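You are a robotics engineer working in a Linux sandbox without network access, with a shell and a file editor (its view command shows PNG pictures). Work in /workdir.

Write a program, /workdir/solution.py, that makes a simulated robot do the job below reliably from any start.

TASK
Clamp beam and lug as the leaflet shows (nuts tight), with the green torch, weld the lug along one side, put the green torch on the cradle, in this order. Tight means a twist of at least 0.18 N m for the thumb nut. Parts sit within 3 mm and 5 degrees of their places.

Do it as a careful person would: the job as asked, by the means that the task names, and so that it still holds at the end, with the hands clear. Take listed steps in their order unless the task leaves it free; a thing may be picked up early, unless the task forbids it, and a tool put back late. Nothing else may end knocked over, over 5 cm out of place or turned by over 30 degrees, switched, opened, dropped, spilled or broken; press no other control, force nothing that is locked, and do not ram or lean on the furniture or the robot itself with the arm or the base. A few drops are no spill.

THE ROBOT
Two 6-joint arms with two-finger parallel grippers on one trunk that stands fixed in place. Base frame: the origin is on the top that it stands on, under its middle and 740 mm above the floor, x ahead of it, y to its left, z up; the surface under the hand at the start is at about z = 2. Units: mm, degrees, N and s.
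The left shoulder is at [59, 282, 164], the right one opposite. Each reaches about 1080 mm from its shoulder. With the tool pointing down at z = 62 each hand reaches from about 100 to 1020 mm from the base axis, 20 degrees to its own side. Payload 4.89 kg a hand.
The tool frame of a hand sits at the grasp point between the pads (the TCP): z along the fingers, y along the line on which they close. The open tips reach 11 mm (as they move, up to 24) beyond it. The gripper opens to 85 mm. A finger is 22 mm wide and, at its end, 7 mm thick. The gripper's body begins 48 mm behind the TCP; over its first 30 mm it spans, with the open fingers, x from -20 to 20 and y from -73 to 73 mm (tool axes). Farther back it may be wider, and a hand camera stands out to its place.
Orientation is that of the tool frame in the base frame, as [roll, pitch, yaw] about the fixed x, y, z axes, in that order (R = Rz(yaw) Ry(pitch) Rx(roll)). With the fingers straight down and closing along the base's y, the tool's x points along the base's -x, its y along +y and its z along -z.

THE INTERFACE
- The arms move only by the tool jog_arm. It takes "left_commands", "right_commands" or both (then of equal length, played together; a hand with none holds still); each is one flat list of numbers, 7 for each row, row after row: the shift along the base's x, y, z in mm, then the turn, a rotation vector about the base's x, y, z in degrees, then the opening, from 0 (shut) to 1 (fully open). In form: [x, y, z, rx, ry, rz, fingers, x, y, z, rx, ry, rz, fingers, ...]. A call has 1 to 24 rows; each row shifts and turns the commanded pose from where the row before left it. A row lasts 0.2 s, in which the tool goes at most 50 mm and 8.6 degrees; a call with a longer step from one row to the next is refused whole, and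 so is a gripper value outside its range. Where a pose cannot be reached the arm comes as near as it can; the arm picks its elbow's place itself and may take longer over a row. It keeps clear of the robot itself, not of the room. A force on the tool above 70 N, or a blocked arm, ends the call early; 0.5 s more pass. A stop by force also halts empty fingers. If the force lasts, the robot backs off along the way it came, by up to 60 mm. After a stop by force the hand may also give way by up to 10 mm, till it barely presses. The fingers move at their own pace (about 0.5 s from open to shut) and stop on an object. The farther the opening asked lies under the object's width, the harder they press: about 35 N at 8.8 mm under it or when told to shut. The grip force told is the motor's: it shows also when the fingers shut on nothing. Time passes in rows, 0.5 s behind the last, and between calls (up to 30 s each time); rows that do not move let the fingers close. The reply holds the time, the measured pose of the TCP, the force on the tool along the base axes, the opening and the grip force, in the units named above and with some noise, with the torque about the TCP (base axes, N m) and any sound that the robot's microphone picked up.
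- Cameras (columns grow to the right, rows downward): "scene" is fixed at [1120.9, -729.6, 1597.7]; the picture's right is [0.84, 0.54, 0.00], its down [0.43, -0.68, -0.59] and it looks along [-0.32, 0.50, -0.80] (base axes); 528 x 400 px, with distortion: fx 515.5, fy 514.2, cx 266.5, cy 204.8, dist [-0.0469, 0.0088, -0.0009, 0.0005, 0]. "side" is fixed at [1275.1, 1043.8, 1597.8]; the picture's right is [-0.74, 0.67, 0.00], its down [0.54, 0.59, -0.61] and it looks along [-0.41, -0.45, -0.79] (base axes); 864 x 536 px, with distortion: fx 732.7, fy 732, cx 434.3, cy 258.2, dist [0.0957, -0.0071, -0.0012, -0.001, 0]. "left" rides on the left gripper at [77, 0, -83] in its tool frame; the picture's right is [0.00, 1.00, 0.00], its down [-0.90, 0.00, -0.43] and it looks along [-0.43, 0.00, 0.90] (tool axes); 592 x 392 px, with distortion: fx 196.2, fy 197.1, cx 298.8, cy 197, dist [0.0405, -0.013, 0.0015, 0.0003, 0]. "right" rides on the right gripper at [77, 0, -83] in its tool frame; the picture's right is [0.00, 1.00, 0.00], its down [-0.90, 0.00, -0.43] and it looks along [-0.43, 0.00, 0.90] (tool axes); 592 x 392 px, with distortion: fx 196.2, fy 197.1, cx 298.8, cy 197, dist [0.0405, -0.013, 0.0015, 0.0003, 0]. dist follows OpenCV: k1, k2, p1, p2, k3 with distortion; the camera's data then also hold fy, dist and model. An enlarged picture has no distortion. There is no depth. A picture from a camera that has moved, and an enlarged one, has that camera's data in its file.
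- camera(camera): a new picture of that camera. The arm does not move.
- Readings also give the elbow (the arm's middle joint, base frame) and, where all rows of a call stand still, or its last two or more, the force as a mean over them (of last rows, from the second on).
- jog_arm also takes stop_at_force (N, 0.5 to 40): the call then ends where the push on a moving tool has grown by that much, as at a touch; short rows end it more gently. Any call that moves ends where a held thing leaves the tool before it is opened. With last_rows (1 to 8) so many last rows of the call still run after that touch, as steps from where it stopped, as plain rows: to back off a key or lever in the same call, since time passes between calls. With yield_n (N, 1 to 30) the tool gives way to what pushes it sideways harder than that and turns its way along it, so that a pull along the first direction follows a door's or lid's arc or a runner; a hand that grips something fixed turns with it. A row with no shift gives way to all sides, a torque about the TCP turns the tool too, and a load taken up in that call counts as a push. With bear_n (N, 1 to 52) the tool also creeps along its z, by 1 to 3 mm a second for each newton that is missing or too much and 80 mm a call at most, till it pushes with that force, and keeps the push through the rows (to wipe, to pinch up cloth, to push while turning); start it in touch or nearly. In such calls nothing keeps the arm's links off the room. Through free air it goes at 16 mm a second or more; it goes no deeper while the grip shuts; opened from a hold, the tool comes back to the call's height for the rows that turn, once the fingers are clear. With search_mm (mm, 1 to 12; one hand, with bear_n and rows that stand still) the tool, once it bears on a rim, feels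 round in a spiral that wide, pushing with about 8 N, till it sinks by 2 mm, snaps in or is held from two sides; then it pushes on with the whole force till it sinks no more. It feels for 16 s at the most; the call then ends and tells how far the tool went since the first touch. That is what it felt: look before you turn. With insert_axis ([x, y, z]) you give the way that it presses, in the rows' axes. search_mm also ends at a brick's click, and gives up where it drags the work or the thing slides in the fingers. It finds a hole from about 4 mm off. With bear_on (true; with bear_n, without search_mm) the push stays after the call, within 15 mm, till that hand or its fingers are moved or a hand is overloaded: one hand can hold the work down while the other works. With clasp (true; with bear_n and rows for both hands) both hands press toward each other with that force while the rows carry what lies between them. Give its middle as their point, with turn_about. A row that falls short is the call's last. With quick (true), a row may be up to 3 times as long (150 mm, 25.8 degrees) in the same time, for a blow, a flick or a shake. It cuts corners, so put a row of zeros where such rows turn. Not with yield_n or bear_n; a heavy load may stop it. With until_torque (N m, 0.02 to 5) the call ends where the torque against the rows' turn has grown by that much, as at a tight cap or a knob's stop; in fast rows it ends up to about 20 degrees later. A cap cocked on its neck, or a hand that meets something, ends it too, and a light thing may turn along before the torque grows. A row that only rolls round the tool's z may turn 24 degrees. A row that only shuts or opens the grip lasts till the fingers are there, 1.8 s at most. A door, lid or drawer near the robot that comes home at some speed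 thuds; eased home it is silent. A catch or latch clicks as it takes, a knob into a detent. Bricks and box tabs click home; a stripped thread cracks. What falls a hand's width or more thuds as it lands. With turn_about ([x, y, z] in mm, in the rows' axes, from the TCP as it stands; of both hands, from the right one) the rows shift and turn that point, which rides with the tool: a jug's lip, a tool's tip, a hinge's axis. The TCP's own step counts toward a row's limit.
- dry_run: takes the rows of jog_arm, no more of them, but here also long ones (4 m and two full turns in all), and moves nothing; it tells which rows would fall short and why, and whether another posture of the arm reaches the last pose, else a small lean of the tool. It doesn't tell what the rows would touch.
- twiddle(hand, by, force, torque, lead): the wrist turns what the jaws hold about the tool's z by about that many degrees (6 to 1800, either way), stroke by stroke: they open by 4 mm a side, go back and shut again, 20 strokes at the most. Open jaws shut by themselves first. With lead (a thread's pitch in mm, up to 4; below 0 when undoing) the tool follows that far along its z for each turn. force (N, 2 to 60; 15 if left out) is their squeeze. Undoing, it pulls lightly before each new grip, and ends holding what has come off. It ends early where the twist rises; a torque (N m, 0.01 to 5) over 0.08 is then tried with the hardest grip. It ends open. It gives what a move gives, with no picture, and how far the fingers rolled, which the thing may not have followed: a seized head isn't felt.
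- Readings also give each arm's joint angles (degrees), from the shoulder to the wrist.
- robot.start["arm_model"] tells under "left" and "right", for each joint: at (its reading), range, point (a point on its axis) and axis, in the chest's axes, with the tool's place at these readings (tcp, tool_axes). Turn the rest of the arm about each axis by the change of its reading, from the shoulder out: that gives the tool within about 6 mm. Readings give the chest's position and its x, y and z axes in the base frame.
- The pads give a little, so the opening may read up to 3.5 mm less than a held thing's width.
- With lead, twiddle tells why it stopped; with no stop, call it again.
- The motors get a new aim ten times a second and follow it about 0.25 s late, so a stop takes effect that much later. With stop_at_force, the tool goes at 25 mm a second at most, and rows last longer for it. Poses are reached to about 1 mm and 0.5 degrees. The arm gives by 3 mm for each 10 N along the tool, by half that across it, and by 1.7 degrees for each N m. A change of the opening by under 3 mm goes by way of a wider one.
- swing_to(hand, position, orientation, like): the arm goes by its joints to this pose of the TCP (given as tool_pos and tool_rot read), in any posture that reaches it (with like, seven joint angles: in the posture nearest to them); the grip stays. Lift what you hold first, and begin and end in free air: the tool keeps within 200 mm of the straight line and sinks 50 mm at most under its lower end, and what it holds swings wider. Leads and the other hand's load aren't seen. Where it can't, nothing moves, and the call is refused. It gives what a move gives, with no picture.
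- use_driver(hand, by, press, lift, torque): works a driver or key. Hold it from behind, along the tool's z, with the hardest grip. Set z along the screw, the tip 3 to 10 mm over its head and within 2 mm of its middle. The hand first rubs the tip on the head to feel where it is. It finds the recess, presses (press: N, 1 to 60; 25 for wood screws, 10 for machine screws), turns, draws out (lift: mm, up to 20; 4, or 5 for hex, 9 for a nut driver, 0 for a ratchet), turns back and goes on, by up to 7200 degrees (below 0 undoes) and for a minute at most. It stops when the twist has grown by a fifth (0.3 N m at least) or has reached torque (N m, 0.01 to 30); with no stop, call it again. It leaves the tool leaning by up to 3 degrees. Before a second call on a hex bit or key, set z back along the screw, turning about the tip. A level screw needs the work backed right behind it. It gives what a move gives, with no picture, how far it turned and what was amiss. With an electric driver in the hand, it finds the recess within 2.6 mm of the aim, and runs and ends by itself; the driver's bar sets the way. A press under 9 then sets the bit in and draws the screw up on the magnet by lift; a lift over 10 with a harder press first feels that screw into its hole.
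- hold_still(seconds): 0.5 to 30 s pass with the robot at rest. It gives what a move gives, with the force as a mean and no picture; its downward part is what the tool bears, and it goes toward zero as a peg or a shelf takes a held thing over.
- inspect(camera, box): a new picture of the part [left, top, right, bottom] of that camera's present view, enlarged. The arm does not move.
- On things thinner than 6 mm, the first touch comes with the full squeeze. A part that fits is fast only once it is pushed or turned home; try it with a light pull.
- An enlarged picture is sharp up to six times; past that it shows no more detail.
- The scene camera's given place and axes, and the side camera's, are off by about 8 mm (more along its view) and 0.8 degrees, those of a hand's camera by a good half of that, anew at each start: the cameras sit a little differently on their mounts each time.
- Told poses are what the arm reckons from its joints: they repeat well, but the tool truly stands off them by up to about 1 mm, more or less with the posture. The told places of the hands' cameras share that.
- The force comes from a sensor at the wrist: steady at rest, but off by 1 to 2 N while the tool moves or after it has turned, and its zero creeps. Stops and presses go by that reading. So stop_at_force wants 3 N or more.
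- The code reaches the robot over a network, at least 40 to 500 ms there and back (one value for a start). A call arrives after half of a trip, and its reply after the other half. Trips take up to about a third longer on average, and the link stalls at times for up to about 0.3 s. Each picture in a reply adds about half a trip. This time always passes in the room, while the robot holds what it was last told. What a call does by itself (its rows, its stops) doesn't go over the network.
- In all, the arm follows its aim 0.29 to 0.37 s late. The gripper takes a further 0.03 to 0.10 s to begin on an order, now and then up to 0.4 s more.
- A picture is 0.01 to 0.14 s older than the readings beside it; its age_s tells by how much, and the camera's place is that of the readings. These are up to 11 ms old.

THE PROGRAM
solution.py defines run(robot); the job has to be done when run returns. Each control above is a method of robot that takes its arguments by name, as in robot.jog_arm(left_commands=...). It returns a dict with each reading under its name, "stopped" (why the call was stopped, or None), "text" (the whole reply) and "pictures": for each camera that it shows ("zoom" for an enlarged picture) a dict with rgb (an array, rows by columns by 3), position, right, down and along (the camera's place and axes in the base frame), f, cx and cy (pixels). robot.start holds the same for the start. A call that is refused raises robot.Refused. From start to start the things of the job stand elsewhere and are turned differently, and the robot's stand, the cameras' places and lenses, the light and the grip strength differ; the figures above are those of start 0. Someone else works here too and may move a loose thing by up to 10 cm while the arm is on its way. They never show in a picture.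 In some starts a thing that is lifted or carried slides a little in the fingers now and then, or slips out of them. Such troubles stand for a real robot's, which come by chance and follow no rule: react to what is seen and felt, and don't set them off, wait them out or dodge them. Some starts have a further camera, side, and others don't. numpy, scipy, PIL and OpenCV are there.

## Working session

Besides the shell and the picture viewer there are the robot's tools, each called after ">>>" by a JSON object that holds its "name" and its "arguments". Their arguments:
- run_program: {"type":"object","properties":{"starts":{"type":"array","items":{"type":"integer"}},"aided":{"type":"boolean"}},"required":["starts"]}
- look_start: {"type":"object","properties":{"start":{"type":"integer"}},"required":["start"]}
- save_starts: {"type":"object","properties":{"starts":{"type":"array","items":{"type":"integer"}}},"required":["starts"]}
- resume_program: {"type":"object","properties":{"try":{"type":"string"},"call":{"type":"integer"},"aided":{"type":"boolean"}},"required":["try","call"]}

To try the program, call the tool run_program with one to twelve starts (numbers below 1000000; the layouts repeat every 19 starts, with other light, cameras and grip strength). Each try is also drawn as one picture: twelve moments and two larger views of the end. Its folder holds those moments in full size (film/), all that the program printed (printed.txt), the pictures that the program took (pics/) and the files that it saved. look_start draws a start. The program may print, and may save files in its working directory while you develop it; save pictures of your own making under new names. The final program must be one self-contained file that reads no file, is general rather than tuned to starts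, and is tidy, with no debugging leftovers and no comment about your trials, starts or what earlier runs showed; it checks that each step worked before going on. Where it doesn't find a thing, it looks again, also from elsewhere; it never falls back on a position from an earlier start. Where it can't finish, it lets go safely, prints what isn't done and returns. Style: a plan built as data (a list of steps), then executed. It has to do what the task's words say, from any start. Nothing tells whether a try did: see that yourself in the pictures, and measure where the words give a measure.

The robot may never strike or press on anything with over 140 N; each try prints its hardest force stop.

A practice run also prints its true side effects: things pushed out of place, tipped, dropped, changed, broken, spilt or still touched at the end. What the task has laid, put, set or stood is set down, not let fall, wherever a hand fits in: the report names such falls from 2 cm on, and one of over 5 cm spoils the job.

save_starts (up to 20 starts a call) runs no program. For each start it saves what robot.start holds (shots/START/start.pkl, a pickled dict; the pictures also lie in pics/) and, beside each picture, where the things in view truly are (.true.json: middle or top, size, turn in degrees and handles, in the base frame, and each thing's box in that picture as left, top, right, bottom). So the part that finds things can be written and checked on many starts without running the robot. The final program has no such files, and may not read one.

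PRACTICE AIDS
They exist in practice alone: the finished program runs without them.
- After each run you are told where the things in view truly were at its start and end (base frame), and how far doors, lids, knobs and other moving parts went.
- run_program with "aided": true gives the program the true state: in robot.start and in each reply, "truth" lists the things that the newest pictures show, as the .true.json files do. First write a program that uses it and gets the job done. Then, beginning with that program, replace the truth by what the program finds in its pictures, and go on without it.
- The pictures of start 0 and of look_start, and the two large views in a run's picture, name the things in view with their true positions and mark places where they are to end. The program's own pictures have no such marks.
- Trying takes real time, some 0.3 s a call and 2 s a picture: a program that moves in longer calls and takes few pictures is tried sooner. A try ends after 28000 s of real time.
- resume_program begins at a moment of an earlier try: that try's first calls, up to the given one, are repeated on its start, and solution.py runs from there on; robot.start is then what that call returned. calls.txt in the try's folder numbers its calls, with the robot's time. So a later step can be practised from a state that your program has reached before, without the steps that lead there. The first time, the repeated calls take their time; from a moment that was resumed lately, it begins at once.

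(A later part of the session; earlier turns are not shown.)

View /workdir/runs/002_start0/pics/001_zoom.png

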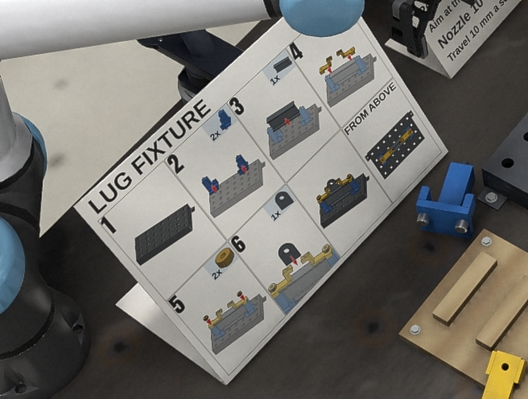

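View /workdir/runs/002_start0/pics/002_zoom.png

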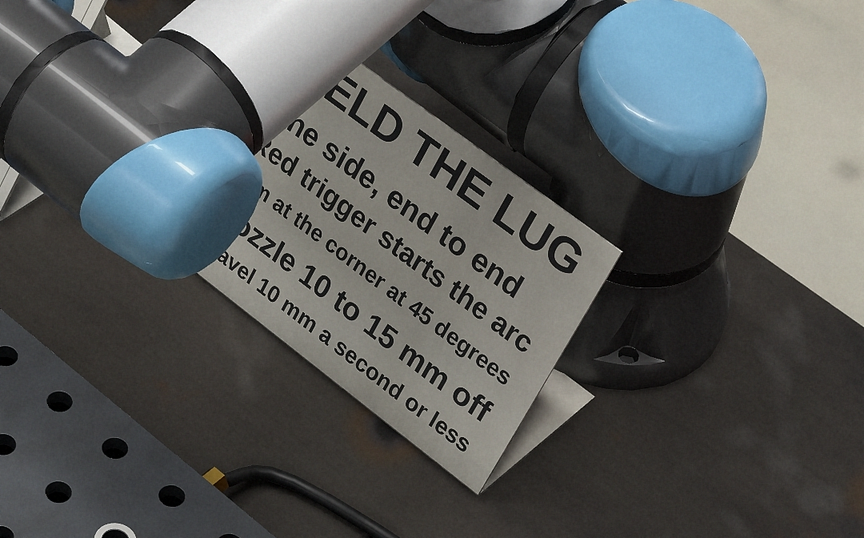

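View /workdir/runs/002_start0/pics/004_zoom.png

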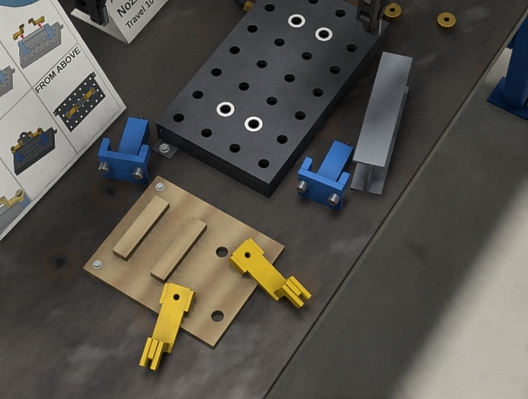

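View /workdir/runs/002_start0/pics/005_zoom.png

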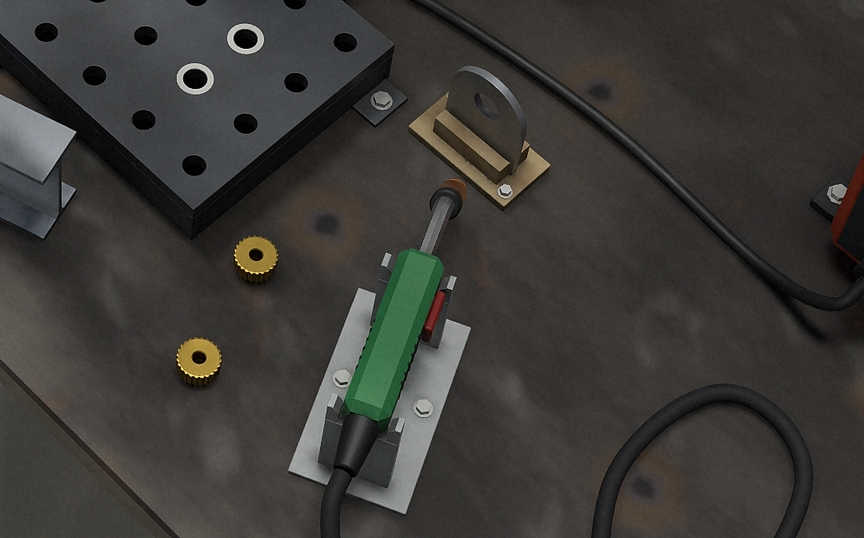

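View /workdir/runs/002_start0/pics/006_zoom.png

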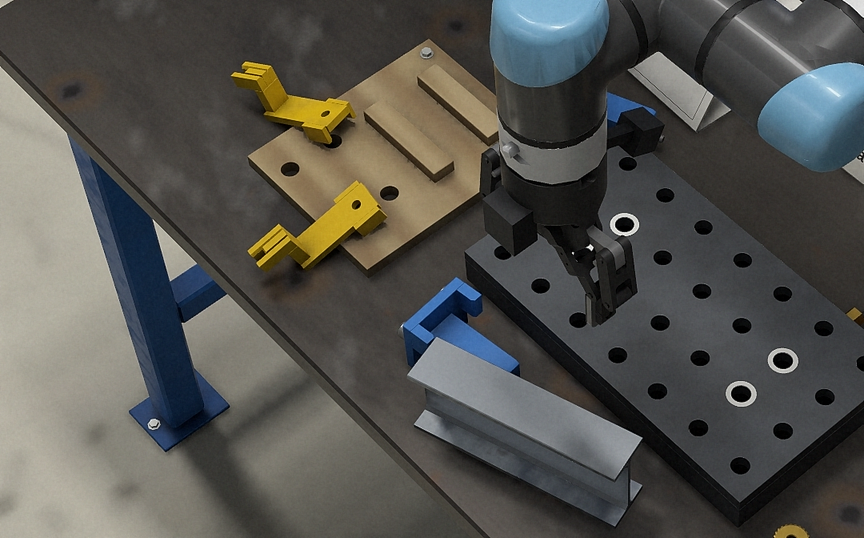

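```bash
cd /workdir && mkdir -p dev && cat > dev/sum.py <<'EOF'
import json,glob,pickle
for s in range(19):
    st=pickle.load(open(f'shots/{s}/start.pkl','rb'))
    print('START',s, st['left_tool_pos'],st['right_tool_pos'],st['chest position'], list(st['pictures']))
    seen={}
    for f in glob.glob(f'shots/{s}/pics/*.true.json'):
        for t in json.load(open(f))['things']:
            seen[(t['name'],tuple(t.get('centre',t.get('top'))))]=t
    for k,t in sorted(seen.items()):
        print('   ',k[0],k[1],t.get('size'),t.get('yaw'),t.get('tilt'),t.get('foot_top_z'), t.get('axis',''))
EOF
python3 dev/sum.py
```

```text
START 0 [653.6, 281.7, 272.0] [384.8, 53.0, 355.6] [0.1, 0.0, 163.9] ['scene', 'right', 'left', 'side']
    beam shoe (377.0, 31.0, 30.0) [60.0, 68.0, 116.0] -69.0 90 [0.0, 60.0] 
    beam shoe (649.0, 154.0, 30.0) [60.0, 68.0, 116.0] -83.0 90 [0.0, 60.0] 
    cradle (553.0, 582.0, 69.0) [80.0, 300.0] 115.0 None None 
    forked strap (589.0, -181.0, 30.0) [114.0, 41.0, 58.0] 104.0 23 [-19.0, 79.0] 
    forked strap (667.0, -41.0, 30.0) [114.0, 41.0, 58.0] 172.0 23 [-19.0, 79.0] 
    green torch (553.0, 582.0, 63.0) [30.0, 259.0, 75.0] 115.0 0 [25.0, 101.0] 
    green torch trigger (551.0, 602.0, 85.0) None None None None [0.42, -0.91, 0.0]
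    leaflet (214.0, -113.0, 133.0) [420.0, 193.0, 265.0] 87.0 0 [0.0, 265.0] 
    lifting lug (390.0, 510.0, 49.0) [64.0, 6.0, 82.0] 90.0 0 [8.0, 90.0] 
    narrow beam (673.0, 254.0, 40.0) [200.0, 46.0, 80.0] 107.0 0 [0.0, 80.0] 
    thumb nut (572.0, 469.0, 9.0) [29.0, 29.0, 17.0] 76.0 0 [0.0, 17.0] 
    thumb nut (655.0, 498.0, 9.0) [29.0, 29.0, 17.0] -53.0 0 [0.0, 17.0] 
START 1 [653.7, 281.8, 272.4] [474.2, -22.2, 282.1] [-0.0, -0.0, 164.1] ['scene', 'right', 'left', 'side']
    beam shoe (596.0, -191.0, 59.0) [60.0, 68.0, 116.0] 103.0 4 [-1.0, 119.0] 
    beam shoe (675.0, -179.0, 54.0) [60.0, 68.0, 116.0] -176.0 20 [-10.0, 119.0] 
    cradle (553.0, 582.0, 69.0) [80.0, 300.0] 115.0 None None 
    forked strap (376.0, 45.0, 24.0) [114.0, 41.0, 58.0] -29.0 10 [-14.0, 62.0] 
    forked strap (474.0, -102.0, 47.0) [114.0, 41.0, 58.0] -83.0 0 [18.0, 76.0] 
    green torch (553.0, 582.0, 63.0) [30.0, 259.0, 75.0] 115.0 0 [25.0, 101.0] 
    green torch trigger (551.0, 602.0, 85.0) None None None None [0.42, -0.91, 0.0]
    leaflet (173.0, -66.0, 133.0) [420.0, 193.0, 265.0] 85.0 0 [0.0, 265.0] 
    lifting lug (390.0, 510.0, 49.0) [64.0, 6.0, 82.0] 90.0 0 [8.0, 90.0] 
    narrow beam (644.0, 142.0, 40.0) [200.0, 46.0, 80.0] 108.0 0 [0.0, 80.0] 
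    thumb nut (683.0, 303.0, 9.0) [29.0, 29.0, 17.0] -129.0 0 [0.0, 17.0] 
    thumb nut (707.0, 404.0, 9.0) [29.0, 29.0, 17.0] 6.0 0 [0.0, 17.0] 
START 2 [288.4, 260.9, 323.7] [474.6, -12.5, 320.6] [0.1, -0.0, 164.0] ['scene', 'right', 'left', 'side']
    beam shoe (409.0, -149.0, 59.0) [60.0, 68.0, 116.0] 39.0 3 [-1.0, 120.0] 
    beam shoe (619.0, -331.0, 30.0) [60.0, 68.0, 116.0] -148.0 90 [0.0, 60.0] 
    bench welder switch (296.0, 682.0, 188.0) None None None None [-1.0, 0.0, 0.0]
    cradle (553.0, 482.0, 69.0) [80.0, 300.0] 115.0 None None 
    forked strap (365.0, 12.0, 24.0) [114.0, 41.0, 58.0] -88.0 10 [-14.0, 62.0] 
    forked strap (652.0, -63.0, 24.0) [114.0, 41.0, 58.0] -12.0 10 [-14.0, 62.0] 
    green torch (553.0, 482.0, 63.0) [30.0, 259.0, 75.0] 115.0 0 [25.0, 101.0] 
    green torch trigger (551.0, 502.0, 85.0) None None None None [0.42, -0.91, 0.0]
    leaflet (187.0, -142.0, 133.0) [420.0, 193.0, 265.0] 90.0 0 [0.0, 265.0] 
    lifting lug (390.0, 410.0, 49.0) [64.0, 6.0, 82.0] 90.0 0 [8.0, 90.0] 
    narrow beam (632.0, 192.0, 40.0) [200.0, 46.0, 80.0] 90.0 0 [0.0, 80.0] 
    thumb nut (650.0, 351.0, 9.0) [29.0, 29.0, 17.0] -50.0 0 [0.0, 17.0] 
    thumb nut (711.0, 336.0, 9.0) [29.0, 29.0, 17.0] 136.0 0 [0.0, 17.0] 
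    weld card (191.0, 230.0, 84.0) [270.0, 117.0, 169.0] 90.0 0 [0.0, 169.0] 
START 3 [653.4, 281.5, 272.4] [475.4, 12.5, 286.7] [0.0, -0.1, 164.0] ['scene', 'right', 'left', 'side']
    beam shoe (610.0, -119.0, 61.0) [60.0, 68.0, 116.0] 90.0 0 [3.0, 119.0] 
    beam shoe (614.0, 105.0, 33.0) [60.0, 68.0, 116.0] -160.0 92 [-3.0, 69.0] 
    cradle (553.0, 582.0, 69.0) [80.0, 300.0] 115.0 None None 
    forked strap (395.0, -105.0, 24.0) [114.0, 41.0, 58.0] -113.0 10 [-14.0, 62.0] 
    forked strap (539.0, -123.0, 47.0) [114.0, 41.0, 58.0] -92.0 0 [18.0, 76.0] 
    green torch (553.0, 582.0, 63.0) [30.0, 259.0, 75.0] 115.0 0 [25.0, 101.0] 
    green torch trigger (551.0, 602.0, 85.0) None None None None [0.42, -0.91, 0.0]
    leaflet (197.0, -92.0, 133.0) [420.0, 193.0, 265.0] 101.0 0 [0.0, 265.0] 
    lifting lug (390.0, 510.0, 49.0) [64.0, 6.0, 82.0] 90.0 0 [8.0, 90.0] 
    narrow beam (669.0, 273.0, 40.0) [200.0, 46.0, 80.0] -107.0 0 [0.0, 80.0] 
    thumb nut (554.0, 479.0, 9.0) [29.0, 29.0, 17.0] 109.0 0 [0.0, 17.0] 
    thumb nut (695.0, 109.0, 9.0) [29.0, 29.0, 17.0] 125.0 0 [0.0, 17.0] 
START 4 [282.4, 266.7, 331.8] [474.1, 14.0, 316.4] [0.1, -0.0, 164.0] ['scene', 'right', 'left', 'side']
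    beam shoe (659.0, -260.0, 61.0) [60.0, 68.0, 116.0] 174.0 0 [3.0, 119.0] 
    beam shoe (671.0, -70.0, 60.0) [60.0, 68.0, 116.0] -74.0 4 [-1.0, 120.0] 
    bench welder switch (296.0, 682.0, 188.0) None None None None [-1.0, 0.0, 0.0]
    cradle (553.0, 482.0, 69.0) [80.0, 300.0] 115.0 None None 
    forked strap (374.0, -47.0, 24.0) [114.0, 41.0, 58.0] -72.0 10 [-14.0, 62.0] 
    forked strap (396.0, -198.0, 24.0) [114.0, 41.0, 58.0] -148.0 10 [-14.0, 62.0] 
    green torch (553.0, 482.0, 63.0) [30.0, 259.0, 75.0] 115.0 0 [25.0, 101.0] 
    green torch trigger (551.0, 502.0, 85.0) None None None None [0.42, -0.91, 0.0]
    leaflet (184.0, -143.0, 133.0) [420.0, 193.0, 265.0] 91.0 0 [0.0, 265.0] 
    lifting lug (390.0, 410.0, 49.0) [64.0, 6.0, 82.0] 90.0 0 [8.0, 90.0] 
    narrow beam (686.0, 89.0, 40.0) [200.0, 46.0, 80.0] 97.0 0 [0.0, 80.0] 
    thumb nut (648.0, 283.0, 9.0) [29.0, 29.0, 17.0] -74.0 0 [0.0, 17.0] 
    thumb nut (693.0, 439.0, 9.0) [29.0, 29.0, 17.0] 23.0 0 [0.0, 17.0] 
    weld card (191.0, 230.0, 84.0) [270.0, 117.0, 169.0] 90.0 0 [0.0, 169.0] 
START 5 [265.4, 283.6, 314.1] [473.6, 28.6, 252.0] [0.2, -0.0, 164.0] ['scene', 'right', 'left', 'side']
    beam shoe (421.0, 27.0, 30.0) [60.0, 68.0, 116.0] -152.0 90 [0.0, 60.0] 
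    beam shoe (681.0, -14.0, 59.0) [60.0, 68.0, 116.0] -151.0 4 [-1.0, 120.0] 
    cradle (553.0, 582.0, 69.0) [80.0, 300.0] 115.0 None None 
    forked strap (552.0, -32.0, 47.0) [114.0, 41.0, 58.0] -23.0 4 [14.0, 80.0] 
    forked strap (635.0, -152.0, 33.0) [114.0, 41.0, 58.0] -32.0 0 [4.0, 62.0] 
    green torch (553.0, 582.0, 63.0) [30.0, 259.0, 75.0] 115.0 0 [25.0, 101.0] 
    leaflet (205.0, -67.0, 133.0) [420.0, 193.0, 265.0] 88.0 0 [0.0, 265.0] 
    lifting lug (390.0, 510.0, 49.0) [64.0, 6.0, 82.0] 90.0 0 [8.0, 90.0] 
    narrow beam (697.0, 254.0, 40.0) [200.0, 46.0, 80.0] -96.0 0 [0.0, 80.0] 
    thumb nut (637.0, 446.0, 9.0) [29.0, 29.0, 17.0] -50.0 0 [0.0, 17.0] 
    thumb nut (713.0, 578.0, 9.0) [29.0, 29.0, 17.0] -36.0 0 [0.0, 17.0] 
    weld card (191.0, 330.0, 84.0) [270.0, 117.0, 169.0] 90.0 0 [0.0, 169.0] 
START 6 [653.5, 282.2, 272.1] [387.9, 25.0, 351.1] [0.1, -0.1, 164.1] ['scene', 'right', 'left', 'side']
    beam shoe (680.0, 28.0, 59.0) [60.0, 68.0, 116.0] -150.0 4 [-1.0, 119.0] 
    beam shoe (687.0, -134.0, 59.0) [60.0, 68.0, 116.0] 136.0 3 [-1.0, 119.0] 
    cradle (553.0, 582.0, 69.0) [80.0, 300.0] 115.0 None None 
    forked strap (403.0, 1.0, 24.0) [114.0, 41.0, 58.0] 84.0 10 [-14.0, 62.0] 
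    forked strap (544.0, -111.0, 47.0) [114.0, 41.0, 58.0] -168.0 0 [18.0, 76.0] 
    green torch (553.0, 582.0, 63.0) [30.0, 259.0, 75.0] 115.0 0 [25.0, 101.0] 
    green torch trigger (551.0, 602.0, 85.0) None None None None [0.42, -0.91, 0.0]
    leaflet (196.0, -66.0, 133.0) [420.0, 193.0, 265.0] 95.0 0 [0.0, 265.0] 
    lifting lug (390.0, 510.0, 49.0) [64.0, 6.0, 82.0] 90.0 0 [8.0, 90.0] 
    narrow beam (641.0, 244.0, 40.0) [200.0, 46.0, 80.0] 94.0 0 [0.0, 80.0] 
    thumb nut (563.0, 451.0, 9.0) [29.0, 29.0, 17.0] 12.0 0 [0.0, 17.0] 
    thumb nut (660.0, 481.0, 9.0) [29.0, 29.0, 17.0] -175.0 0 [0.0, 17.0] 
START 7 [653.1, 282.4, 272.0] [387.1, 24.8, 357.0] [0.1, -0.1, 164.0] ['scene', 'right', 'left', 'side']
    beam shoe (397.0, -168.0, 30.0) [60.0, 68.0, 116.0] -76.0 90 [0.0, 60.0] 
    beam shoe (610.0, -84.0, 61.0) [60.0, 68.0, 116.0] 90.0 0 [3.0, 119.0] 
    cradle (553.0, 533.0, 69.0) [80.0, 300.0] 115.0 None None 
    forked strap (356.0, 257.0, 24.0) [114.0, 41.0, 58.0] -88.0 10 [-14.0, 62.0] 
    forked strap (470.0, -94.0, 47.0) [114.0, 41.0, 58.0] 90.0 1 [18.0, 77.0] 
    green torch (553.0, 533.0, 63.0) [30.0, 259.0, 75.0] 115.0 0 [25.0, 101.0] 
    green torch trigger (551.0, 552.0, 85.0) None None None None [0.42, -0.91, 0.0]
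    leaflet (180.0, -118.0, 133.0) [420.0, 193.0, 265.0] 92.0 0 [0.0, 265.0] 
    lifting lug (390.0, 460.0, 49.0) [64.0, 6.0, 82.0] 90.0 0 [8.0, 90.0] 
    narrow beam (663.0, 68.0, 40.0) [200.0, 46.0, 80.0] 86.0 0 [0.0, 80.0] 
    thumb nut (459.0, 480.0, 9.0) [29.0, 29.0, 17.0] 17.0 0 [0.0, 17.0] 
    thumb nut (642.0, 347.0, 9.0) [29.0, 29.0, 17.0] 116.0 0 [0.0, 17.0] 
    weld card (191.0, 280.0, 84.0) [270.0, 117.0, 169.0] 90.0 0 [0.0, 169.0] 
START 8 [653.5, 281.4, 272.3] [388.5, 1.1, 344.7] [-0.0, 0.0, 164.1] ['scene', 'right', 'left', 'side']
    beam shoe (628.0, 98.0, 30.0) [60.0, 68.0, 116.0] -83.0 90 [0.0, 60.0] 
    beam shoe (683.0, -189.0, 30.0) [60.0, 68.0, 116.0] 75.0 90 [0.0, 60.0] 
    cradle (553.0, 582.0, 69.0) [80.0, 300.0] 115.0 None None 
    forked strap (302.0, 342.0, 24.0) [114.0, 41.0, 58.0] -23.0 10 [-14.0, 62.0] 
    forked strap (564.0, -200.0, 23.0) [114.0, 41.0, 58.0] -126.0 102 [-8.0, 55.0] 
    green torch (553.0, 582.0, 63.0) [30.0, 259.0, 75.0] 115.0 0 [25.0, 101.0] 
    green torch trigger (551.0, 602.0, 85.0) None None None None [0.42, -0.91, 0.0]
    leaflet (215.0, -102.0, 133.0) [420.0, 193.0, 265.0] 91.0 0 [0.0, 265.0] 
    lifting lug (390.0, 510.0, 49.0) [64.0, 6.0, 82.0] 90.0 0 [8.0, 90.0] 
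    narrow beam (660.0, 259.0, 40.0) [200.0, 46.0, 80.0] 103.0 0 [0.0, 80.0] 
    thumb nut (677.0, 416.0, 9.0) [29.0, 29.0, 17.0] 48.0 0 [0.0, 17.0] 
    thumb nut (701.0, 526.0, 9.0) [29.0, 29.0, 17.0] -162.0 0 [0.0, 17.0] 
START 9 [653.4, 281.9, 271.6] [474.4, 16.1, 260.1] [0.2, -0.1, 164.0] ['scene', 'right', 'left', 'side']
    beam shoe (591.0, -198.0, 59.0) [60.0, 68.0, 116.0] 136.0 3 [-1.0, 119.0] 
    beam shoe (652.0, 33.0, 59.0) [60.0, 68.0, 116.0] -84.0 6 [-2.0, 120.0] 
    cradle (553.0, 582.0, 69.0) [80.0, 300.0] 115.0 None None 
    forked strap (423.0, -90.0, 32.0) [114.0, 41.0, 58.0] 179.0 3 [0.0, 65.0] 
    forked strap (702.0, -94.0, 24.0) [114.0, 41.0, 58.0] 103.0 10 [-14.0, 62.0] 
    green torch (553.0, 582.0, 63.0) [30.0, 259.0, 75.0] 115.0 0 [25.0, 101.0] 
    green torch trigger (551.0, 602.0, 85.0) None None None None [0.42, -0.91, 0.0]
    leaflet (198.0, -45.0, 133.0) [420.0, 193.0, 265.0] 79.0 0 [0.0, 265.0] 
    lifting lug (390.0, 510.0, 49.0) [64.0, 6.0, 82.0] 90.0 0 [8.0, 90.0] 
    narrow beam (668.0, 291.0, 40.0) [200.0, 46.0, 80.0] 70.0 0 [0.0, 80.0] 
    thumb nut (508.0, 476.0, 9.0) [29.0, 29.0, 17.0] -123.0 0 [0.0, 17.0] 
    thumb nut (584.0, 451.0, 9.0) [29.0, 29.0, 17.0] 63.0 0 [0.0, 17.0] 
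START 10 [653.0, 281.9, 271.9] [472.9, 38.3, 300.1] [0.2, 0.0, 164.1] ['scene', 'right', 'left', 'side']
    beam shoe (610.0, -34.0, 61.0) [60.0, 68.0, 116.0] 90.0 0 [3.0, 119.0] 
    beam shoe (693.0, -154.0, 30.0) [60.0, 68.0, 116.0] -91.0 90 [0.0, 60.0] 
    cradle (553.0, 582.0, 69.0) [80.0, 300.0] 115.0 None None 
    forked strap (351.0, 118.0, 24.0) [114.0, 41.0, 58.0] -101.0 10 [-14.0, 62.0] 
    forked strap (380.0, -101.0, 24.0) [114.0, 41.0, 58.0] -114.0 10 [-14.0, 62.0] 
    green torch (553.0, 582.0, 63.0) [30.0, 259.0, 75.0] 115.0 0 [25.0, 101.0] 
    green torch trigger (551.0, 602.0, 85.0) None None None None [0.42, -0.91, 0.0]
    leaflet (184.0, -66.0, 133.0) [420.0, 193.0, 265.0] 90.0 0 [0.0, 265.0] 
    lifting lug (390.0, 510.0, 49.0) [64.0, 6.0, 82.0] 90.0 0 [8.0, 90.0] 
    narrow beam (673.0, 171.0, 40.0) [200.0, 46.0, 80.0] 125.0 0 [0.0, 80.0] 
    thumb nut (443.0, 624.0, 9.0) [29.0, 29.0, 17.0] -73.0 0 [0.0, 17.0] 
    thumb nut (474.0, 474.0, 9.0) [29.0, 29.0, 17.0] 139.0 0 [0.0, 17.0] 
START 11 [283.7, 265.2, 271.8] [553.3, -92.4, 303.0] [-0.0, -0.0, 163.9] ['scene', 'right', 'left', 'side']
    beam shoe (575.0, -301.0, 59.0) [60.0, 68.0, 116.0] 132.0 3 [-1.0, 119.0] 
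    beam shoe (610.0, -134.0, 61.0) [60.0, 68.0, 116.0] 90.0 0 [3.0, 119.0] 
    bench welder switch (295.0, 682.0, 188.0) None None None None [-1.0, 0.0, 0.0]
    cradle (553.0, 483.0, 69.0) [80.0, 300.0] 115.0 None None 
    forked strap (413.0, -164.0, 29.0) [114.0, 41.0, 58.0] 89.0 25 [-16.0, 74.0] 
    forked strap (685.0, -240.0, 24.0) [114.0, 41.0, 58.0] 89.0 10 [-14.0, 62.0] 
    green torch (553.0, 483.0, 63.0) [30.0, 259.0, 75.0] 115.0 0 [25.0, 101.0] 
    green torch trigger (551.0, 502.0, 85.0) None None None None [0.42, -0.91, 0.0]
    leaflet (274.0, -161.0, 133.0) [420.0, 193.0, 265.0] 94.0 0 [0.0, 265.0] 
    lifting lug (390.0, 410.0, 49.0) [64.0, 6.0, 82.0] 90.0 0 [8.0, 90.0] 
    narrow beam (671.0, 19.0, 40.0) [200.0, 46.0, 80.0] 96.0 0 [0.0, 80.0] 
    thumb nut (608.0, 376.0, 9.0) [29.0, 29.0, 17.0] 38.0 0 [0.0, 17.0] 
    thumb nut (650.0, 172.0, 9.0) [29.0, 29.0, 17.0] 24.0 0 [0.0, 17.0] 
    weld card (191.0, 230.0, 84.0) [270.0, 117.0, 169.0] 90.0 0 [0.0, 169.0] 
START 12 [376.5, 288.7, 259.7] [556.1, -76.2, 286.1] [0.1, -0.1, 163.9] ['scene', 'right', 'left', 'side']
    beam shoe (600.0, -355.0, 30.0) [60.0, 68.0, 116.0] 83.0 90 [0.0, 60.0] 
    beam shoe (636.0, -48.0, 30.0) [60.0, 68.0, 116.0] 44.0 90 [0.0, 60.0] 
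    bench welder switch (296.0, 682.0, 188.0) None None None None [-1.0, 0.0, 0.0]
    cradle (553.0, 482.0, 69.0) [80.0, 300.0] 115.0 None None 
    forked strap (377.0, -90.0, 24.0) [114.0, 41.0, 58.0] -134.0 10 [-14.0, 62.0] 
    forked strap (383.0, -202.0, 24.0) [114.0, 41.0, 58.0] -76.0 10 [-14.0, 62.0] 
    green torch (553.0, 482.0, 63.0) [30.0, 259.0, 75.0] 115.0 0 [25.0, 101.0] 
    green torch trigger (551.0, 502.0, 85.0) None None None None [0.42, -0.91, 0.0]
    leaflet (217.0, -201.0, 133.0) [420.0, 193.0, 265.0] 90.0 0 [0.0, 265.0] 
    lifting lug (390.0, 410.0, 49.0) [64.0, 6.0, 82.0] 90.0 0 [8.0, 90.0] 
    narrow beam (647.0, 173.0, 40.0) [200.0, 46.0, 80.0] -80.0 0 [0.0, 80.0] 
    thumb nut (642.0, 352.0, 9.0) [29.0, 29.0, 17.0] -123.0 0 [0.0, 17.0] 
    thumb nut (702.0, 350.0, 9.0) [29.0, 29.0, 17.0] 10.0 0 [0.0, 17.0] 
    weld card (191.0, 230.0, 84.0) [270.0, 117.0, 169.0] 90.0 0 [0.0, 169.0] 
START 13 [653.5, 281.9, 272.0] [561.1, -15.3, 252.7] [-0.1, -0.1, 164.1] ['scene', 'right', 'left', 'side']
    beam shoe (703.0, 12.0, 30.0) [60.0, 68.0, 116.0] 118.0 90 [0.0, 60.0] 
    beam shoe (731.0, -278.0, 30.0) [60.0, 68.0, 116.0] 146.0 90 [0.0, 60.0] 
    cradle (553.0, 532.0, 69.0) [80.0, 300.0] 115.0 None None 
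    forked strap (404.0, -115.0, 24.0) [114.0, 41.0, 58.0] 122.0 10 [-14.0, 62.0] 
    forked strap (686.0, -132.0, 24.0) [114.0, 41.0, 58.0] -88.0 10 [-14.0, 62.0] 
    green torch (553.0, 532.0, 63.0) [30.0, 259.0, 75.0] 115.0 0 [25.0, 101.0] 
    green torch trigger (551.0, 552.0, 85.0) None None None None [0.42, -0.91, 0.0]
    leaflet (210.0, -99.0, 133.0) [420.0, 193.0, 265.0] 82.0 0 [0.0, 265.0] 
    lifting lug (390.0, 460.0, 49.0) [64.0, 6.0, 82.0] 90.0 0 [8.0, 90.0] 
    narrow beam (679.0, 244.0, 40.0) [200.0, 46.0, 80.0] -77.0 0 [0.0, 80.0] 
    thumb nut (381.0, 581.0, 9.0) [29.0, 29.0, 17.0] -38.0 0 [0.0, 17.0] 
    thumb nut (627.0, 399.0, 9.0) [29.0, 29.0, 17.0] -77.0 0 [0.0, 17.0] 
START 14 [268.2, 281.1, 336.2] [470.8, 58.4, 264.3] [-0.1, 0.1, 164.0] ['scene', 'right', 'left', 'side']
    beam shoe (673.0, -78.0, 41.0) [60.0, 68.0, 116.0] 153.0 75 [-3.0, 85.0] 
    beam shoe (692.0, -17.0, 59.0) [60.0, 68.0, 116.0] 107.0 3 [0.0, 119.0] 
    cradle (553.0, 582.0, 69.0) [80.0, 300.0] 115.0 None None 
    forked strap (388.0, -17.0, 24.0) [114.0, 41.0, 58.0] 113.0 10 [-14.0, 62.0] 
    forked strap (528.0, -27.0, 47.0) [114.0, 41.0, 58.0] -9.0 0 [18.0, 76.0] 
    green torch (553.0, 582.0, 63.0) [30.0, 259.0, 75.0] 115.0 0 [25.0, 101.0] 
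    leaflet (208.0, -101.0, 133.0) [420.0, 193.0, 265.0] 88.0 0 [0.0, 265.0] 
    lifting lug (390.0, 510.0, 49.0) [64.0, 6.0, 82.0] 90.0 0 [8.0, 90.0] 
    narrow beam (657.0, 252.0, 40.0) [200.0, 46.0, 80.0] 98.0 0 [0.0, 80.0] 
    thumb nut (617.0, 464.0, 9.0) [29.0, 29.0, 17.0] -177.0 0 [0.0, 17.0] 
    thumb nut (657.0, 105.0, 9.0) [29.0, 29.0, 17.0] 157.0 0 [0.0, 17.0] 
    weld card (191.0, 330.0, 84.0) [270.0, 117.0, 169.0] 90.0 0 [0.0, 169.0] 
START 15 [263.4, 285.5, 440.9] [388.4, 2.0, 359.9] [-0.1, -0.1, 163.9] ['scene', 'right', 'left', 'side']
    beam shoe (615.0, -190.0, 59.0) [60.0, 68.0, 116.0] 131.0 3 [-1.0, 120.0] 
    beam shoe (640.0, 121.0, 30.0) [60.0, 68.0, 116.0] -73.0 90 [0.0, 60.0] 
    cradle (553.0, 582.0, 69.0) [80.0, 300.0] 115.0 None None 
    forked strap (387.0, -138.0, 17.0) [114.0, 41.0, 58.0] 134.0 93 [-9.0, 44.0] 
    forked strap (535.0, -44.0, 47.0) [114.0, 41.0, 58.0] 90.0 0 [18.0, 76.0] 
    green torch (553.0, 582.0, 63.0) [30.0, 259.0, 75.0] 115.0 0 [25.0, 101.0] 
    leaflet (191.0, -100.0, 133.0) [420.0, 193.0, 265.0] 91.0 0 [0.0, 265.0] 
    lifting lug (390.0, 510.0, 49.0) [64.0, 6.0, 82.0] 90.0 0 [8.0, 90.0] 
    narrow beam (673.0, 266.0, 40.0) [200.0, 46.0, 80.0] 102.0 0 [0.0, 80.0] 
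    thumb nut (584.0, 476.0, 9.0) [29.0, 29.0, 17.0] 85.0 0 [0.0, 17.0] 
    thumb nut (690.0, 457.0, 9.0) [29.0, 29.0, 17.0] 83.0 0 [0.0, 17.0] 
    weld card (191.0, 330.0, 84.0) [270.0, 117.0, 169.0] 90.0 0 [0.0, 169.0] 
START 16 [653.4, 282.1, 272.0] [471.4, 55.7, 287.8] [0.0, -0.1, 163.9] ['scene', 'right', 'left', 'side']
    beam shoe (641.0, -176.0, 44.0) [60.0, 68.0, 116.0] 66.0 71 [-4.0, 91.0] 
    beam shoe (678.0, -107.0, 59.0) [60.0, 68.0, 116.0] 170.0 5 [-1.0, 119.0] 
    cradle (553.0, 582.0, 69.0) [80.0, 300.0] 115.0 None None 
    forked strap (353.0, 181.0, 24.0) [114.0, 41.0, 58.0] -116.0 10 [-14.0, 62.0] 
    forked strap (370.0, -31.0, 24.0) [114.0, 41.0, 58.0] 42.0 10 [-14.0, 62.0] 
    green torch (553.0, 582.0, 63.0) [30.0, 259.0, 75.0] 115.0 0 [25.0, 101.0] 
    green torch trigger (551.0, 602.0, 85.0) None None None None [0.42, -0.91, 0.0]
    leaflet (190.0, -93.0, 133.0) [420.0, 193.0, 265.0] 90.0 0 [0.0, 265.0] 
    lifting lug (390.0, 510.0, 49.0) [64.0, 6.0, 82.0] 90.0 0 [8.0, 90.0] 
    narrow beam (684.0, 160.0, 40.0) [200.0, 46.0, 80.0] 103.0 0 [0.0, 80.0] 
    thumb nut (638.0, 381.0, 9.0) [29.0, 29.0, 17.0] 12.0 0 [0.0, 17.0] 
    thumb nut (653.0, 463.0, 9.0) [29.0, 29.0, 17.0] 138.0 0 [0.0, 17.0] 
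START 17 [274.2, 275.2, 327.2] [386.7, 36.5, 341.9] [0.0, 0.1, 164.0] ['scene', 'right', 'left', 'side']
    beam shoe (610.0, -84.0, 61.0) [60.0, 68.0, 116.0] 90.0 0 [3.0, 119.0] 
    beam shoe (723.0, -21.0, 30.0) [60.0, 68.0, 116.0] 178.0 90 [0.0, 60.0] 
    cradle (553.0, 532.0, 69.0) [80.0, 300.0] 115.0 None None 
    forked strap (389.0, -153.0, 24.0) [114.0, 41.0, 58.0] 69.0 10 [-14.0, 62.0] 
    forked strap (693.0, -148.0, 24.0) [114.0, 41.0, 58.0] -104.0 10 [-14.0, 62.0] 
    green torch (553.0, 532.0, 63.0) [30.0, 259.0, 75.0] 115.0 0 [25.0, 101.0] 
    leaflet (189.0, -130.0, 133.0) [420.0, 193.0, 265.0] 96.0 0 [0.0, 265.0] 
    lifting lug (390.0, 460.0, 49.0) [64.0, 6.0, 82.0] 90.0 0 [8.0, 90.0] 
    narrow beam (684.0, 197.0, 40.0) [200.0, 46.0, 80.0] 110.0 0 [0.0, 80.0] 
    thumb nut (462.0, 500.0, 9.0) [29.0, 29.0, 17.0] 179.0 0 [0.0, 17.0] 
    thumb nut (659.0, 354.0, 9.0) [29.0, 29.0, 17.0] 34.0 0 [0.0, 17.0] 
    weld card (191.0, 280.0, 84.0) [270.0, 117.0, 169.0] 90.0 0 [0.0, 169.0] 
START 18 [278.4, 271.0, 343.8] [474.0, -9.4, 338.8] [0.0, -0.1, 164.0] ['scene', 'right', 'left', 'side']
    beam shoe (691.0, -93.0, 55.0) [60.0, 68.0, 116.0] -97.0 39 [-9.0, 119.0] 
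    beam shoe (696.0, -166.0, 59.0) [60.0, 68.0, 116.0] -146.0 3 [-1.0, 119.0] 
    cradle (553.0, 582.0, 69.0) [80.0, 300.0] 115.0 None None 
    forked strap (368.0, -36.0, 24.0) [114.0, 41.0, 58.0] -39.0 10 [-14.0, 62.0] 
    forked strap (535.0, -44.0, 47.0) [114.0, 41.0, 58.0] 90.0 0 [18.0, 76.0] 
    green torch (553.0, 582.0, 63.0) [30.0, 259.0, 75.0] 115.0 0 [25.0, 101.0] 
    leaflet (173.0, -60.0, 133.0) [420.0, 193.0, 265.0] 90.0 0 [0.0, 265.0] 
    lifting lug (390.0, 510.0, 49.0) [64.0, 6.0, 82.0] 90.0 0 [8.0, 90.0] 
    narrow beam (645.0, 125.0, 40.0) [200.0, 46.0, 80.0] 83.0 0 [0.0, 80.0] 
    thumb nut (596.0, 508.0, 9.0) [29.0, 29.0, 17.0] -114.0 0 [0.0, 17.0] 
    thumb nut (660.0, 417.0, 9.0) [29.0, 29.0, 17.0] 177.0 0 [0.0, 17.0] 
    weld card (191.0, 330.0, 84.0) [270.0, 117.0, 169.0] 90.0 0 [0.0, 169.0] 
```

```bash
cd /workdir && cat > dev/mont.py <<'EOF'
import pickle,cv2,numpy as np
ims=[]
for s in range(19):
    st=pickle.load(open(f'shots/{s}/start.pkl','rb'))
    for c in st['pictures']:
        p=st['pictures'][c]
        print(s,c,p['rgb'].shape,p['position'],p['along'],p['f'],p.get('fy'),p['cx'],p['cy'],p.get('dist'),p.get('model'))
EOF
python3 dev/mont.py
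```

```text
0 scene (400, 528, 3) [1120.9 -729.6 1597.7] [-0.3212  0.4997 -0.8044] 515.5 514.2 266.5 204.8 [-0.0469  0.0088 -0.0009  0.0005  0.    ] radial
0 right (392, 592, 3) [307.9  53.2 438.1] [ 4.300e-01 -2.000e-04 -9.029e-01] 196.2 197.1 298.8 197.0 [ 0.0405 -0.013   0.0015  0.0003  0.    ] radial
0 left (392, 592, 3) [576.4 282.  354.5] [ 4.307e-01 -5.000e-04 -9.025e-01] 196.2 197.1 298.8 197.0 [ 0.0405 -0.013   0.0015  0.0003  0.    ] radial
0 side (536, 864, 3) [1275.1 1043.8 1597.8] [-0.4113 -0.4497 -0.7929] 732.7 732.0 434.3 258.2 [ 0.0957 -0.0071 -0.0012 -0.001   0.    ] radial
1 scene (400, 528, 3) [ 705.9 -557.5  830. ] [-0.1557  0.6973 -0.6996] 404.4 403.4 266.5 204.8 [-0.0469  0.0088 -0.0009  0.0005  0.    ] radial
1 right (392, 592, 3) [397.5 -22.4 364.4] [ 4.312e-01 -6.000e-04 -9.023e-01] 196.2 197.1 298.8 197.0 [ 0.0405 -0.013   0.0015  0.0003  0.    ] radial
1 left (392, 592, 3) [576.7 281.9 354.5] [ 0.4314 -0.0013 -0.9021] 196.2 197.1 298.8 197.0 [ 0.0405 -0.013   0.0015  0.0003  0.    ] radial
1 side (536, 864, 3) [1292.1 -957.1 1303.7] [-0.4325  0.6211 -0.6535] 732.7 732.0 434.3 258.2 [ 0.0957 -0.0071 -0.0012 -0.001   0.    ] radial
2 scene (400, 528, 3) [ 948.8 -498.2  908.6] [-0.3483  0.5231 -0.7778] 354.7 353.8 266.5 204.8 [-0.0469  0.0088 -0.0009  0.0005  0.    ] radial
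2 right (392, 592, 3) [397.8 -12.2 402.4] [ 4.305e-01 -4.000e-04 -9.026e-01] 196.2 197.1 298.8 197.0 [ 0.0405 -0.013   0.0015  0.0003  0.    ] radial
2 left (392, 592, 3) [211.8 260.9 405.6] [ 0.4297  0.0014 -0.903 ] 196.2 197.1 298.8 197.0 [ 0.0405 -0.013   0.0015  0.0003  0.    ] radial
2 side (536, 864, 3) [1115.7  708.4  788.2] [-0.4922 -0.5675 -0.66  ] 670.1 669.4 434.3 258.2 [ 0.0957 -0.0071 -0.0012 -0.001   0.    ] radial
3 scene (400, 528, 3) [1052.7 -477.3  716.9] [-0.5293  0.6401 -0.5569] 417.0 416.0 266.5 204.8 [-0.0469  0.0088 -0.0009  0.0005  0.    ] radial
3 right (392, 592, 3) [398.   12.4 368.9] [ 4.324e-01 -7.000e-04 -9.017e-01] 196.2 197.1 298.8 197.0 [ 0.0405 -0.013   0.0015  0.0003  0.    ] radial
3 left (392, 592, 3) [576.6 281.8 354.7] [ 4.313e-01 -9.000e-04 -9.022e-01] 196.2 197.1 298.8 197.0 [ 0.0405 -0.013   0.0015  0.0003  0.    ] radial
3 side (536, 864, 3) [1809.1 -616.3 1117. ] [-0.7072  0.4681 -0.5298] 732.7 732.0 434.3 258.2 [ 0.0957 -0.0071 -0.0012 -0.001   0.    ] radial
4 scene (400, 528, 3) [819.3 823.4 887.3] [-0.2176 -0.6466 -0.7311] 429.2 428.2 266.5 204.8 [-0.0469  0.0088 -0.0009  0.0005  0.    ] radial
4 right (392, 592, 3) [397.7  14.2 398.9] [ 0.4304 -0.0019 -0.9027] 196.2 197.1 298.8 197.0 [ 0.0405 -0.013   0.0015  0.0003  0.    ] radial
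4 left (392, 592, 3) [205.9 266.3 414.3] [ 4.308e-01  2.000e-04 -9.024e-01] 196.2 197.1 298.8 197.0 [ 0.0405 -0.013   0.0015  0.0003  0.    ] radial
4 side (536, 864, 3) [ 963.1 -519.7  846.9] [-0.3923  0.5911 -0.7048] 559.9 559.4 434.3 258.2 [ 0.0957 -0.0071 -0.0012 -0.001   0.    ] radial
5 scene (400, 528, 3) [1062.2 -383.9  797.8] [-0.5168  0.5312 -0.6714] 407.1 406.2 266.5 204.8 [-0.0469  0.0088 -0.0009  0.0005  0.    ] radial
5 right (392, 592, 3) [396.6  28.2 334.3] [ 4.298e-01  8.000e-04 -9.029e-01] 196.2 197.1 298.8 197.0 [ 0.0405 -0.013   0.0015  0.0003  0.    ] radial
5 left (392, 592, 3) [188.2 283.6 396.4] [ 4.314e-01  3.000e-04 -9.021e-01] 196.2 197.1 298.8 197.0 [ 0.0405 -0.013   0.0015  0.0003  0.    ] radial
5 side (536, 864, 3) [986.7 909.9 806.1] [-0.3778 -0.6239 -0.6841] 604.3 603.8 434.3 258.2 [ 0.0957 -0.0071 -0.0012 -0.001   0.    ] radial
6 scene (400, 528, 3) [ 807.2 1020.7  768.8] [-0.2112 -0.7404 -0.6381] 450.7 449.6 266.5 204.8 [-0.0469  0.0088 -0.0009  0.0005  0.    ] radial
6 right (392, 592, 3) [311.3  25.4 433.6] [ 4.309e-01 -6.000e-04 -9.024e-01] 196.2 197.1 298.8 197.0 [ 0.0405 -0.013   0.0015  0.0003  0.    ] radial
6 left (392, 592, 3) [576.6 282.3 354.2] [ 0.4312 -0.     -0.9022] 196.2 197.1 298.8 197.0 [ 0.0405 -0.013   0.0015  0.0003  0.    ] radial
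6 side (536, 864, 3) [ 718.9 -560.3  768.7] [-0.1569  0.7426 -0.651 ] 596.4 595.9 434.3 258.2 [ 0.0957 -0.0071 -0.0012 -0.001   0.    ] radial
7 scene (400, 528, 3) [1140.5 -633.  1096.2] [-0.4611  0.5695 -0.6804] 515.5 514.2 266.5 204.8 [-0.0469  0.0088 -0.0009  0.0005  0.    ] radial
7 right (392, 592, 3) [310.2  24.5 439.4] [ 4.302e-01 -6.000e-04 -9.027e-01] 196.2 197.1 298.8 197.0 [ 0.0405 -0.013   0.0015  0.0003  0.    ] radial
7 left (392, 592, 3) [576.5 282.1 354.4] [ 4.305e-01 -5.000e-04 -9.026e-01] 196.2 197.1 298.8 197.0 [ 0.0405 -0.013   0.0015  0.0003  0.    ] radial
7 side (536, 864, 3) [ 981.   837.5 1298.6] [-0.3021 -0.4729 -0.8277] 732.7 732.0 434.3 258.2 [ 0.0957 -0.0071 -0.0012 -0.001   0.    ] radial
8 scene (400, 528, 3) [1042.9 -399.1  825.9] [-0.4685  0.5218 -0.7129] 376.7 375.8 266.5 204.8 [-0.0469  0.0088 -0.0009  0.0005  0.    ] radial
8 right (392, 592, 3) [311.7   1.1 426.7] [ 4.320e-01 -8.000e-04 -9.019e-01] 196.2 197.1 298.8 197.0 [ 0.0405 -0.013   0.0015  0.0003  0.    ] radial
8 left (392, 592, 3) [576.7 281.4 354.3] [ 4.321e-01 -9.000e-04 -9.018e-01] 196.2 197.1 298.8 197.0 [ 0.0405 -0.013   0.0015  0.0003  0.    ] radial
8 side (536, 864, 3) [1386.  -857.9 1309.9] [-0.4693  0.5719 -0.6728] 732.7 732.0 434.3 258.2 [ 0.0957 -0.0071 -0.0012 -0.001   0.    ] radial
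9 scene (400, 528, 3) [1232.7 -689.8  931.1] [-0.5238  0.618  -0.5863] 515.5 514.2 266.5 204.8 [-0.0469  0.0088 -0.0009  0.0005  0.    ] radial
9 right (392, 592, 3) [397.5  15.7 342.4] [ 4.297e-01 -2.000e-04 -9.030e-01] 196.2 197.1 298.8 197.0 [ 0.0405 -0.013   0.0015  0.0003  0.    ] radial
9 left (392, 592, 3) [576.5 282.  354.1] [ 0.4308 -0.     -0.9025] 196.2 197.1 298.8 197.0 [ 0.0405 -0.013   0.0015  0.0003  0.    ] radial
9 side (536, 864, 3) [  911.6 -1193.6  1152.6] [-0.2316  0.7692 -0.5955] 732.7 732.0 434.3 258.2 [ 0.0957 -0.0071 -0.0012 -0.001   0.    ] radial
10 scene (400, 528, 3) [1353.1 -636.   933.7] [-0.5772  0.5726 -0.5823] 515.5 514.2 266.5 204.8 [-0.0469  0.0088 -0.0009  0.0005  0.    ] radial
10 right (392, 592, 3) [396.5  38.  382.1] [ 4.313e-01  5.000e-04 -9.021e-01] 196.2 197.1 298.8 197.0 [ 0.0405 -0.013   0.0015  0.0003  0.    ] radial
10 left (392, 592, 3) [576.5 281.8 354.2] [ 4.310e-01 -6.000e-04 -9.023e-01] 196.2 197.1 298.8 197.0 [ 0.0405 -0.013   0.0015  0.0003  0.    ] radial
10 side (536, 864, 3) [1000.7  990.7  742.2] [-0.3834 -0.6989 -0.6038] 731.0 730.3 434.3 258.2 [ 0.0957 -0.0071 -0.0012 -0.001   0.    ] radial
11 scene (400, 528, 3) [1005.2  738.8  787.6] [-0.4439 -0.5838 -0.6798] 423.1 422.1 266.5 204.8 [-0.0469  0.0088 -0.0009  0.0005  0.    ] radial
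11 right (392, 592, 3) [476.3 -92.5 385.5] [ 0.4305  0.0014 -0.9026] 196.2 197.1 298.8 197.0 [ 0.0405 -0.013   0.0015  0.0003  0.    ] radial
11 left (392, 592, 3) [206.9 265.3 354.2] [ 0.4288  0.0011 -0.9034] 196.2 197.1 298.8 197.0 [ 0.0405 -0.013   0.0015  0.0003  0.    ] radial
11 side (536, 864, 3) [1007.4 -503.5  787.6] [-0.4523  0.5734 -0.6832] 542.3 541.8 434.3 258.2 [ 0.0957 -0.0071 -0.0012 -0.001   0.    ] radial
12 scene (400, 528, 3) [1144.2  674.3  819.5] [-0.5314 -0.5174 -0.6707] 420.6 419.6 266.5 204.8 [-0.0469  0.0088 -0.0009  0.0005  0.    ] radial
12 right (392, 592, 3) [479.2 -75.9 368. ] [ 4.316e-01  1.000e-04 -9.021e-01] 196.2 197.1 298.8 197.0 [ 0.0405 -0.013   0.0015  0.0003  0.    ] radial
12 left (392, 592, 3) [299.7 289.  342. ] [ 0.4286 -0.001  -0.9035] 196.2 197.1 298.8 197.0 [ 0.0405 -0.013   0.0015  0.0003  0.    ] radial
12 side (536, 864, 3) [1121.8 -889.3  995.5] [-0.396   0.6675 -0.6306] 732.7 732.0 434.3 258.2 [ 0.0957 -0.0071 -0.0012 -0.001   0.    ] radial
13 scene (400, 528, 3) [1224.6 -791.3  895.4] [-0.4905  0.6271 -0.6051] 515.5 514.2 266.5 204.8 [-0.0469  0.0088 -0.0009  0.0005  0.    ] radial
13 right (392, 592, 3) [483.8 -15.6 334.9] [ 4.320e-01  9.000e-04 -9.019e-01] 196.2 197.1 298.8 197.0 [ 0.0405 -0.013   0.0015  0.0003  0.    ] radial
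13 left (392, 592, 3) [576.5 281.7 354.3] [ 0.4309 -0.0011 -0.9024] 196.2 197.1 298.8 197.0 [ 0.0405 -0.013   0.0015  0.0003  0.    ] radial
13 side (536, 864, 3) [148.3 846.1 708.3] [ 0.4112 -0.5813 -0.7021] 628.0 627.5 434.3 258.2 [ 0.0957 -0.0071 -0.0012 -0.001   0.    ] radial
14 scene (400, 528, 3) [1075.6 -493.4  749.4] [-0.5362  0.6063 -0.5873] 415.6 414.6 266.5 204.8 [-0.0469  0.0088 -0.0009  0.0005  0.    ] radial
14 right (392, 592, 3) [394.2  58.6 346.5] [ 4.302e-01 -7.000e-04 -9.027e-01] 196.2 197.1 298.8 197.0 [ 0.0405 -0.013   0.0015  0.0003  0.    ] radial
14 left (392, 592, 3) [191.6 280.9 418.6] [ 4.311e-01 -9.000e-04 -9.023e-01] 196.2 197.1 298.8 197.0 [ 0.0405 -0.013   0.0015  0.0003  0.    ] radial
14 side (536, 864, 3) [ 1420.8 -1014.8  1163.3] [-0.5033  0.6577 -0.5605] 732.7 732.0 434.3 258.2 [ 0.0957 -0.0071 -0.0012 -0.001   0.    ] radial
15 scene (400, 528, 3) [ 971.8  726.  1035.3] [-0.3467 -0.4583 -0.8184] 408.3 407.3 266.5 204.8 [-0.0469  0.0088 -0.0009  0.0005  0.    ] radial
15 right (392, 592, 3) [311.4   2.1 442.5] [ 4.291e-01 -2.000e-04 -9.033e-01] 196.2 197.1 298.8 197.0 [ 0.0405 -0.013   0.0015  0.0003  0.    ] radial
15 left (392, 592, 3) [186.5 285.5 523.4] [ 4.293e-01 -3.000e-04 -9.032e-01] 196.2 197.1 298.8 197.0 [ 0.0405 -0.013   0.0015  0.0003  0.    ] radial
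15 side (536, 864, 3) [1036.5 -495.1  818.1] [-0.47    0.6218 -0.6265] 595.9 595.4 434.3 258.2 [ 0.0957 -0.0071 -0.0012 -0.001   0.    ] radial
16 scene (400, 528, 3) [1044.2 -871.9  882.3] [-0.3713  0.7314 -0.572 ] 515.5 514.2 266.5 204.8 [-0.0469  0.0088 -0.0009  0.0005  0.    ] radial
16 right (392, 592, 3) [394.4  55.4 369.9] [ 0.4316  0.0018 -0.9021] 196.2 197.1 298.8 197.0 [ 0.0405 -0.013   0.0015  0.0003  0.    ] radial
16 left (392, 592, 3) [576.6 282.3 354.1] [ 0.432   0.0013 -0.9019] 196.2 197.1 298.8 197.0 [ 0.0405 -0.013   0.0015  0.0003  0.    ] radial
16 side (536, 864, 3) [ 943.9 1020.3  704.2] [-0.3578 -0.7453 -0.5626] 667.4 666.8 434.3 258.2 [ 0.0957 -0.0071 -0.0012 -0.001   0.    ] radial
17 scene (400, 528, 3) [1074.8 -389.1  841.9] [-0.5117  0.4935 -0.7033] 397.8 396.9 266.5 204.8 [-0.0469  0.0088 -0.0009  0.0005  0.    ] radial
17 right (392, 592, 3) [309.8  36.5 424.2] [ 4.300e-01 -1.000e-04 -9.028e-01] 196.2 197.1 298.8 197.0 [ 0.0405 -0.013   0.0015  0.0003  0.    ] radial
17 left (392, 592, 3) [197.3 275.2 409.5] [ 4.303e-01 -5.000e-04 -9.027e-01] 196.2 197.1 298.8 197.0 [ 0.0405 -0.013   0.0015  0.0003  0.    ] radial
17 side (536, 864, 3) [972.7 917.7 739.6] [-0.3888 -0.6786 -0.6232] 659.9 659.3 434.3 258.2 [ 0.0957 -0.0071 -0.0012 -0.001   0.    ] radial
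18 scene (400, 528, 3) [ 964.2  722.5 1004. ] [-0.323  -0.4821 -0.8144] 406.3 405.3 266.5 204.8 [-0.0469  0.0088 -0.0009  0.0005  0.    ] radial
18 right (392, 592, 3) [397.1  -9.5 421.1] [ 0.4285 -0.001  -0.9036] 196.2 197.1 298.8 197.0 [ 0.0405 -0.013   0.0015  0.0003  0.    ] radial
18 left (392, 592, 3) [201.5 270.9 426.3] [ 0.4288  0.001  -0.9034] 196.2 197.1 298.8 197.0 [ 0.0405 -0.013   0.0015  0.0003  0.    ] radial
18 side (536, 864, 3) [ 968.7 -359.1  927.6] [-0.398   0.4666 -0.7898] 484.6 484.1 434.3 258.2 [ 0.0957 -0.0071 -0.0012 -0.001   0.    ] radial
```

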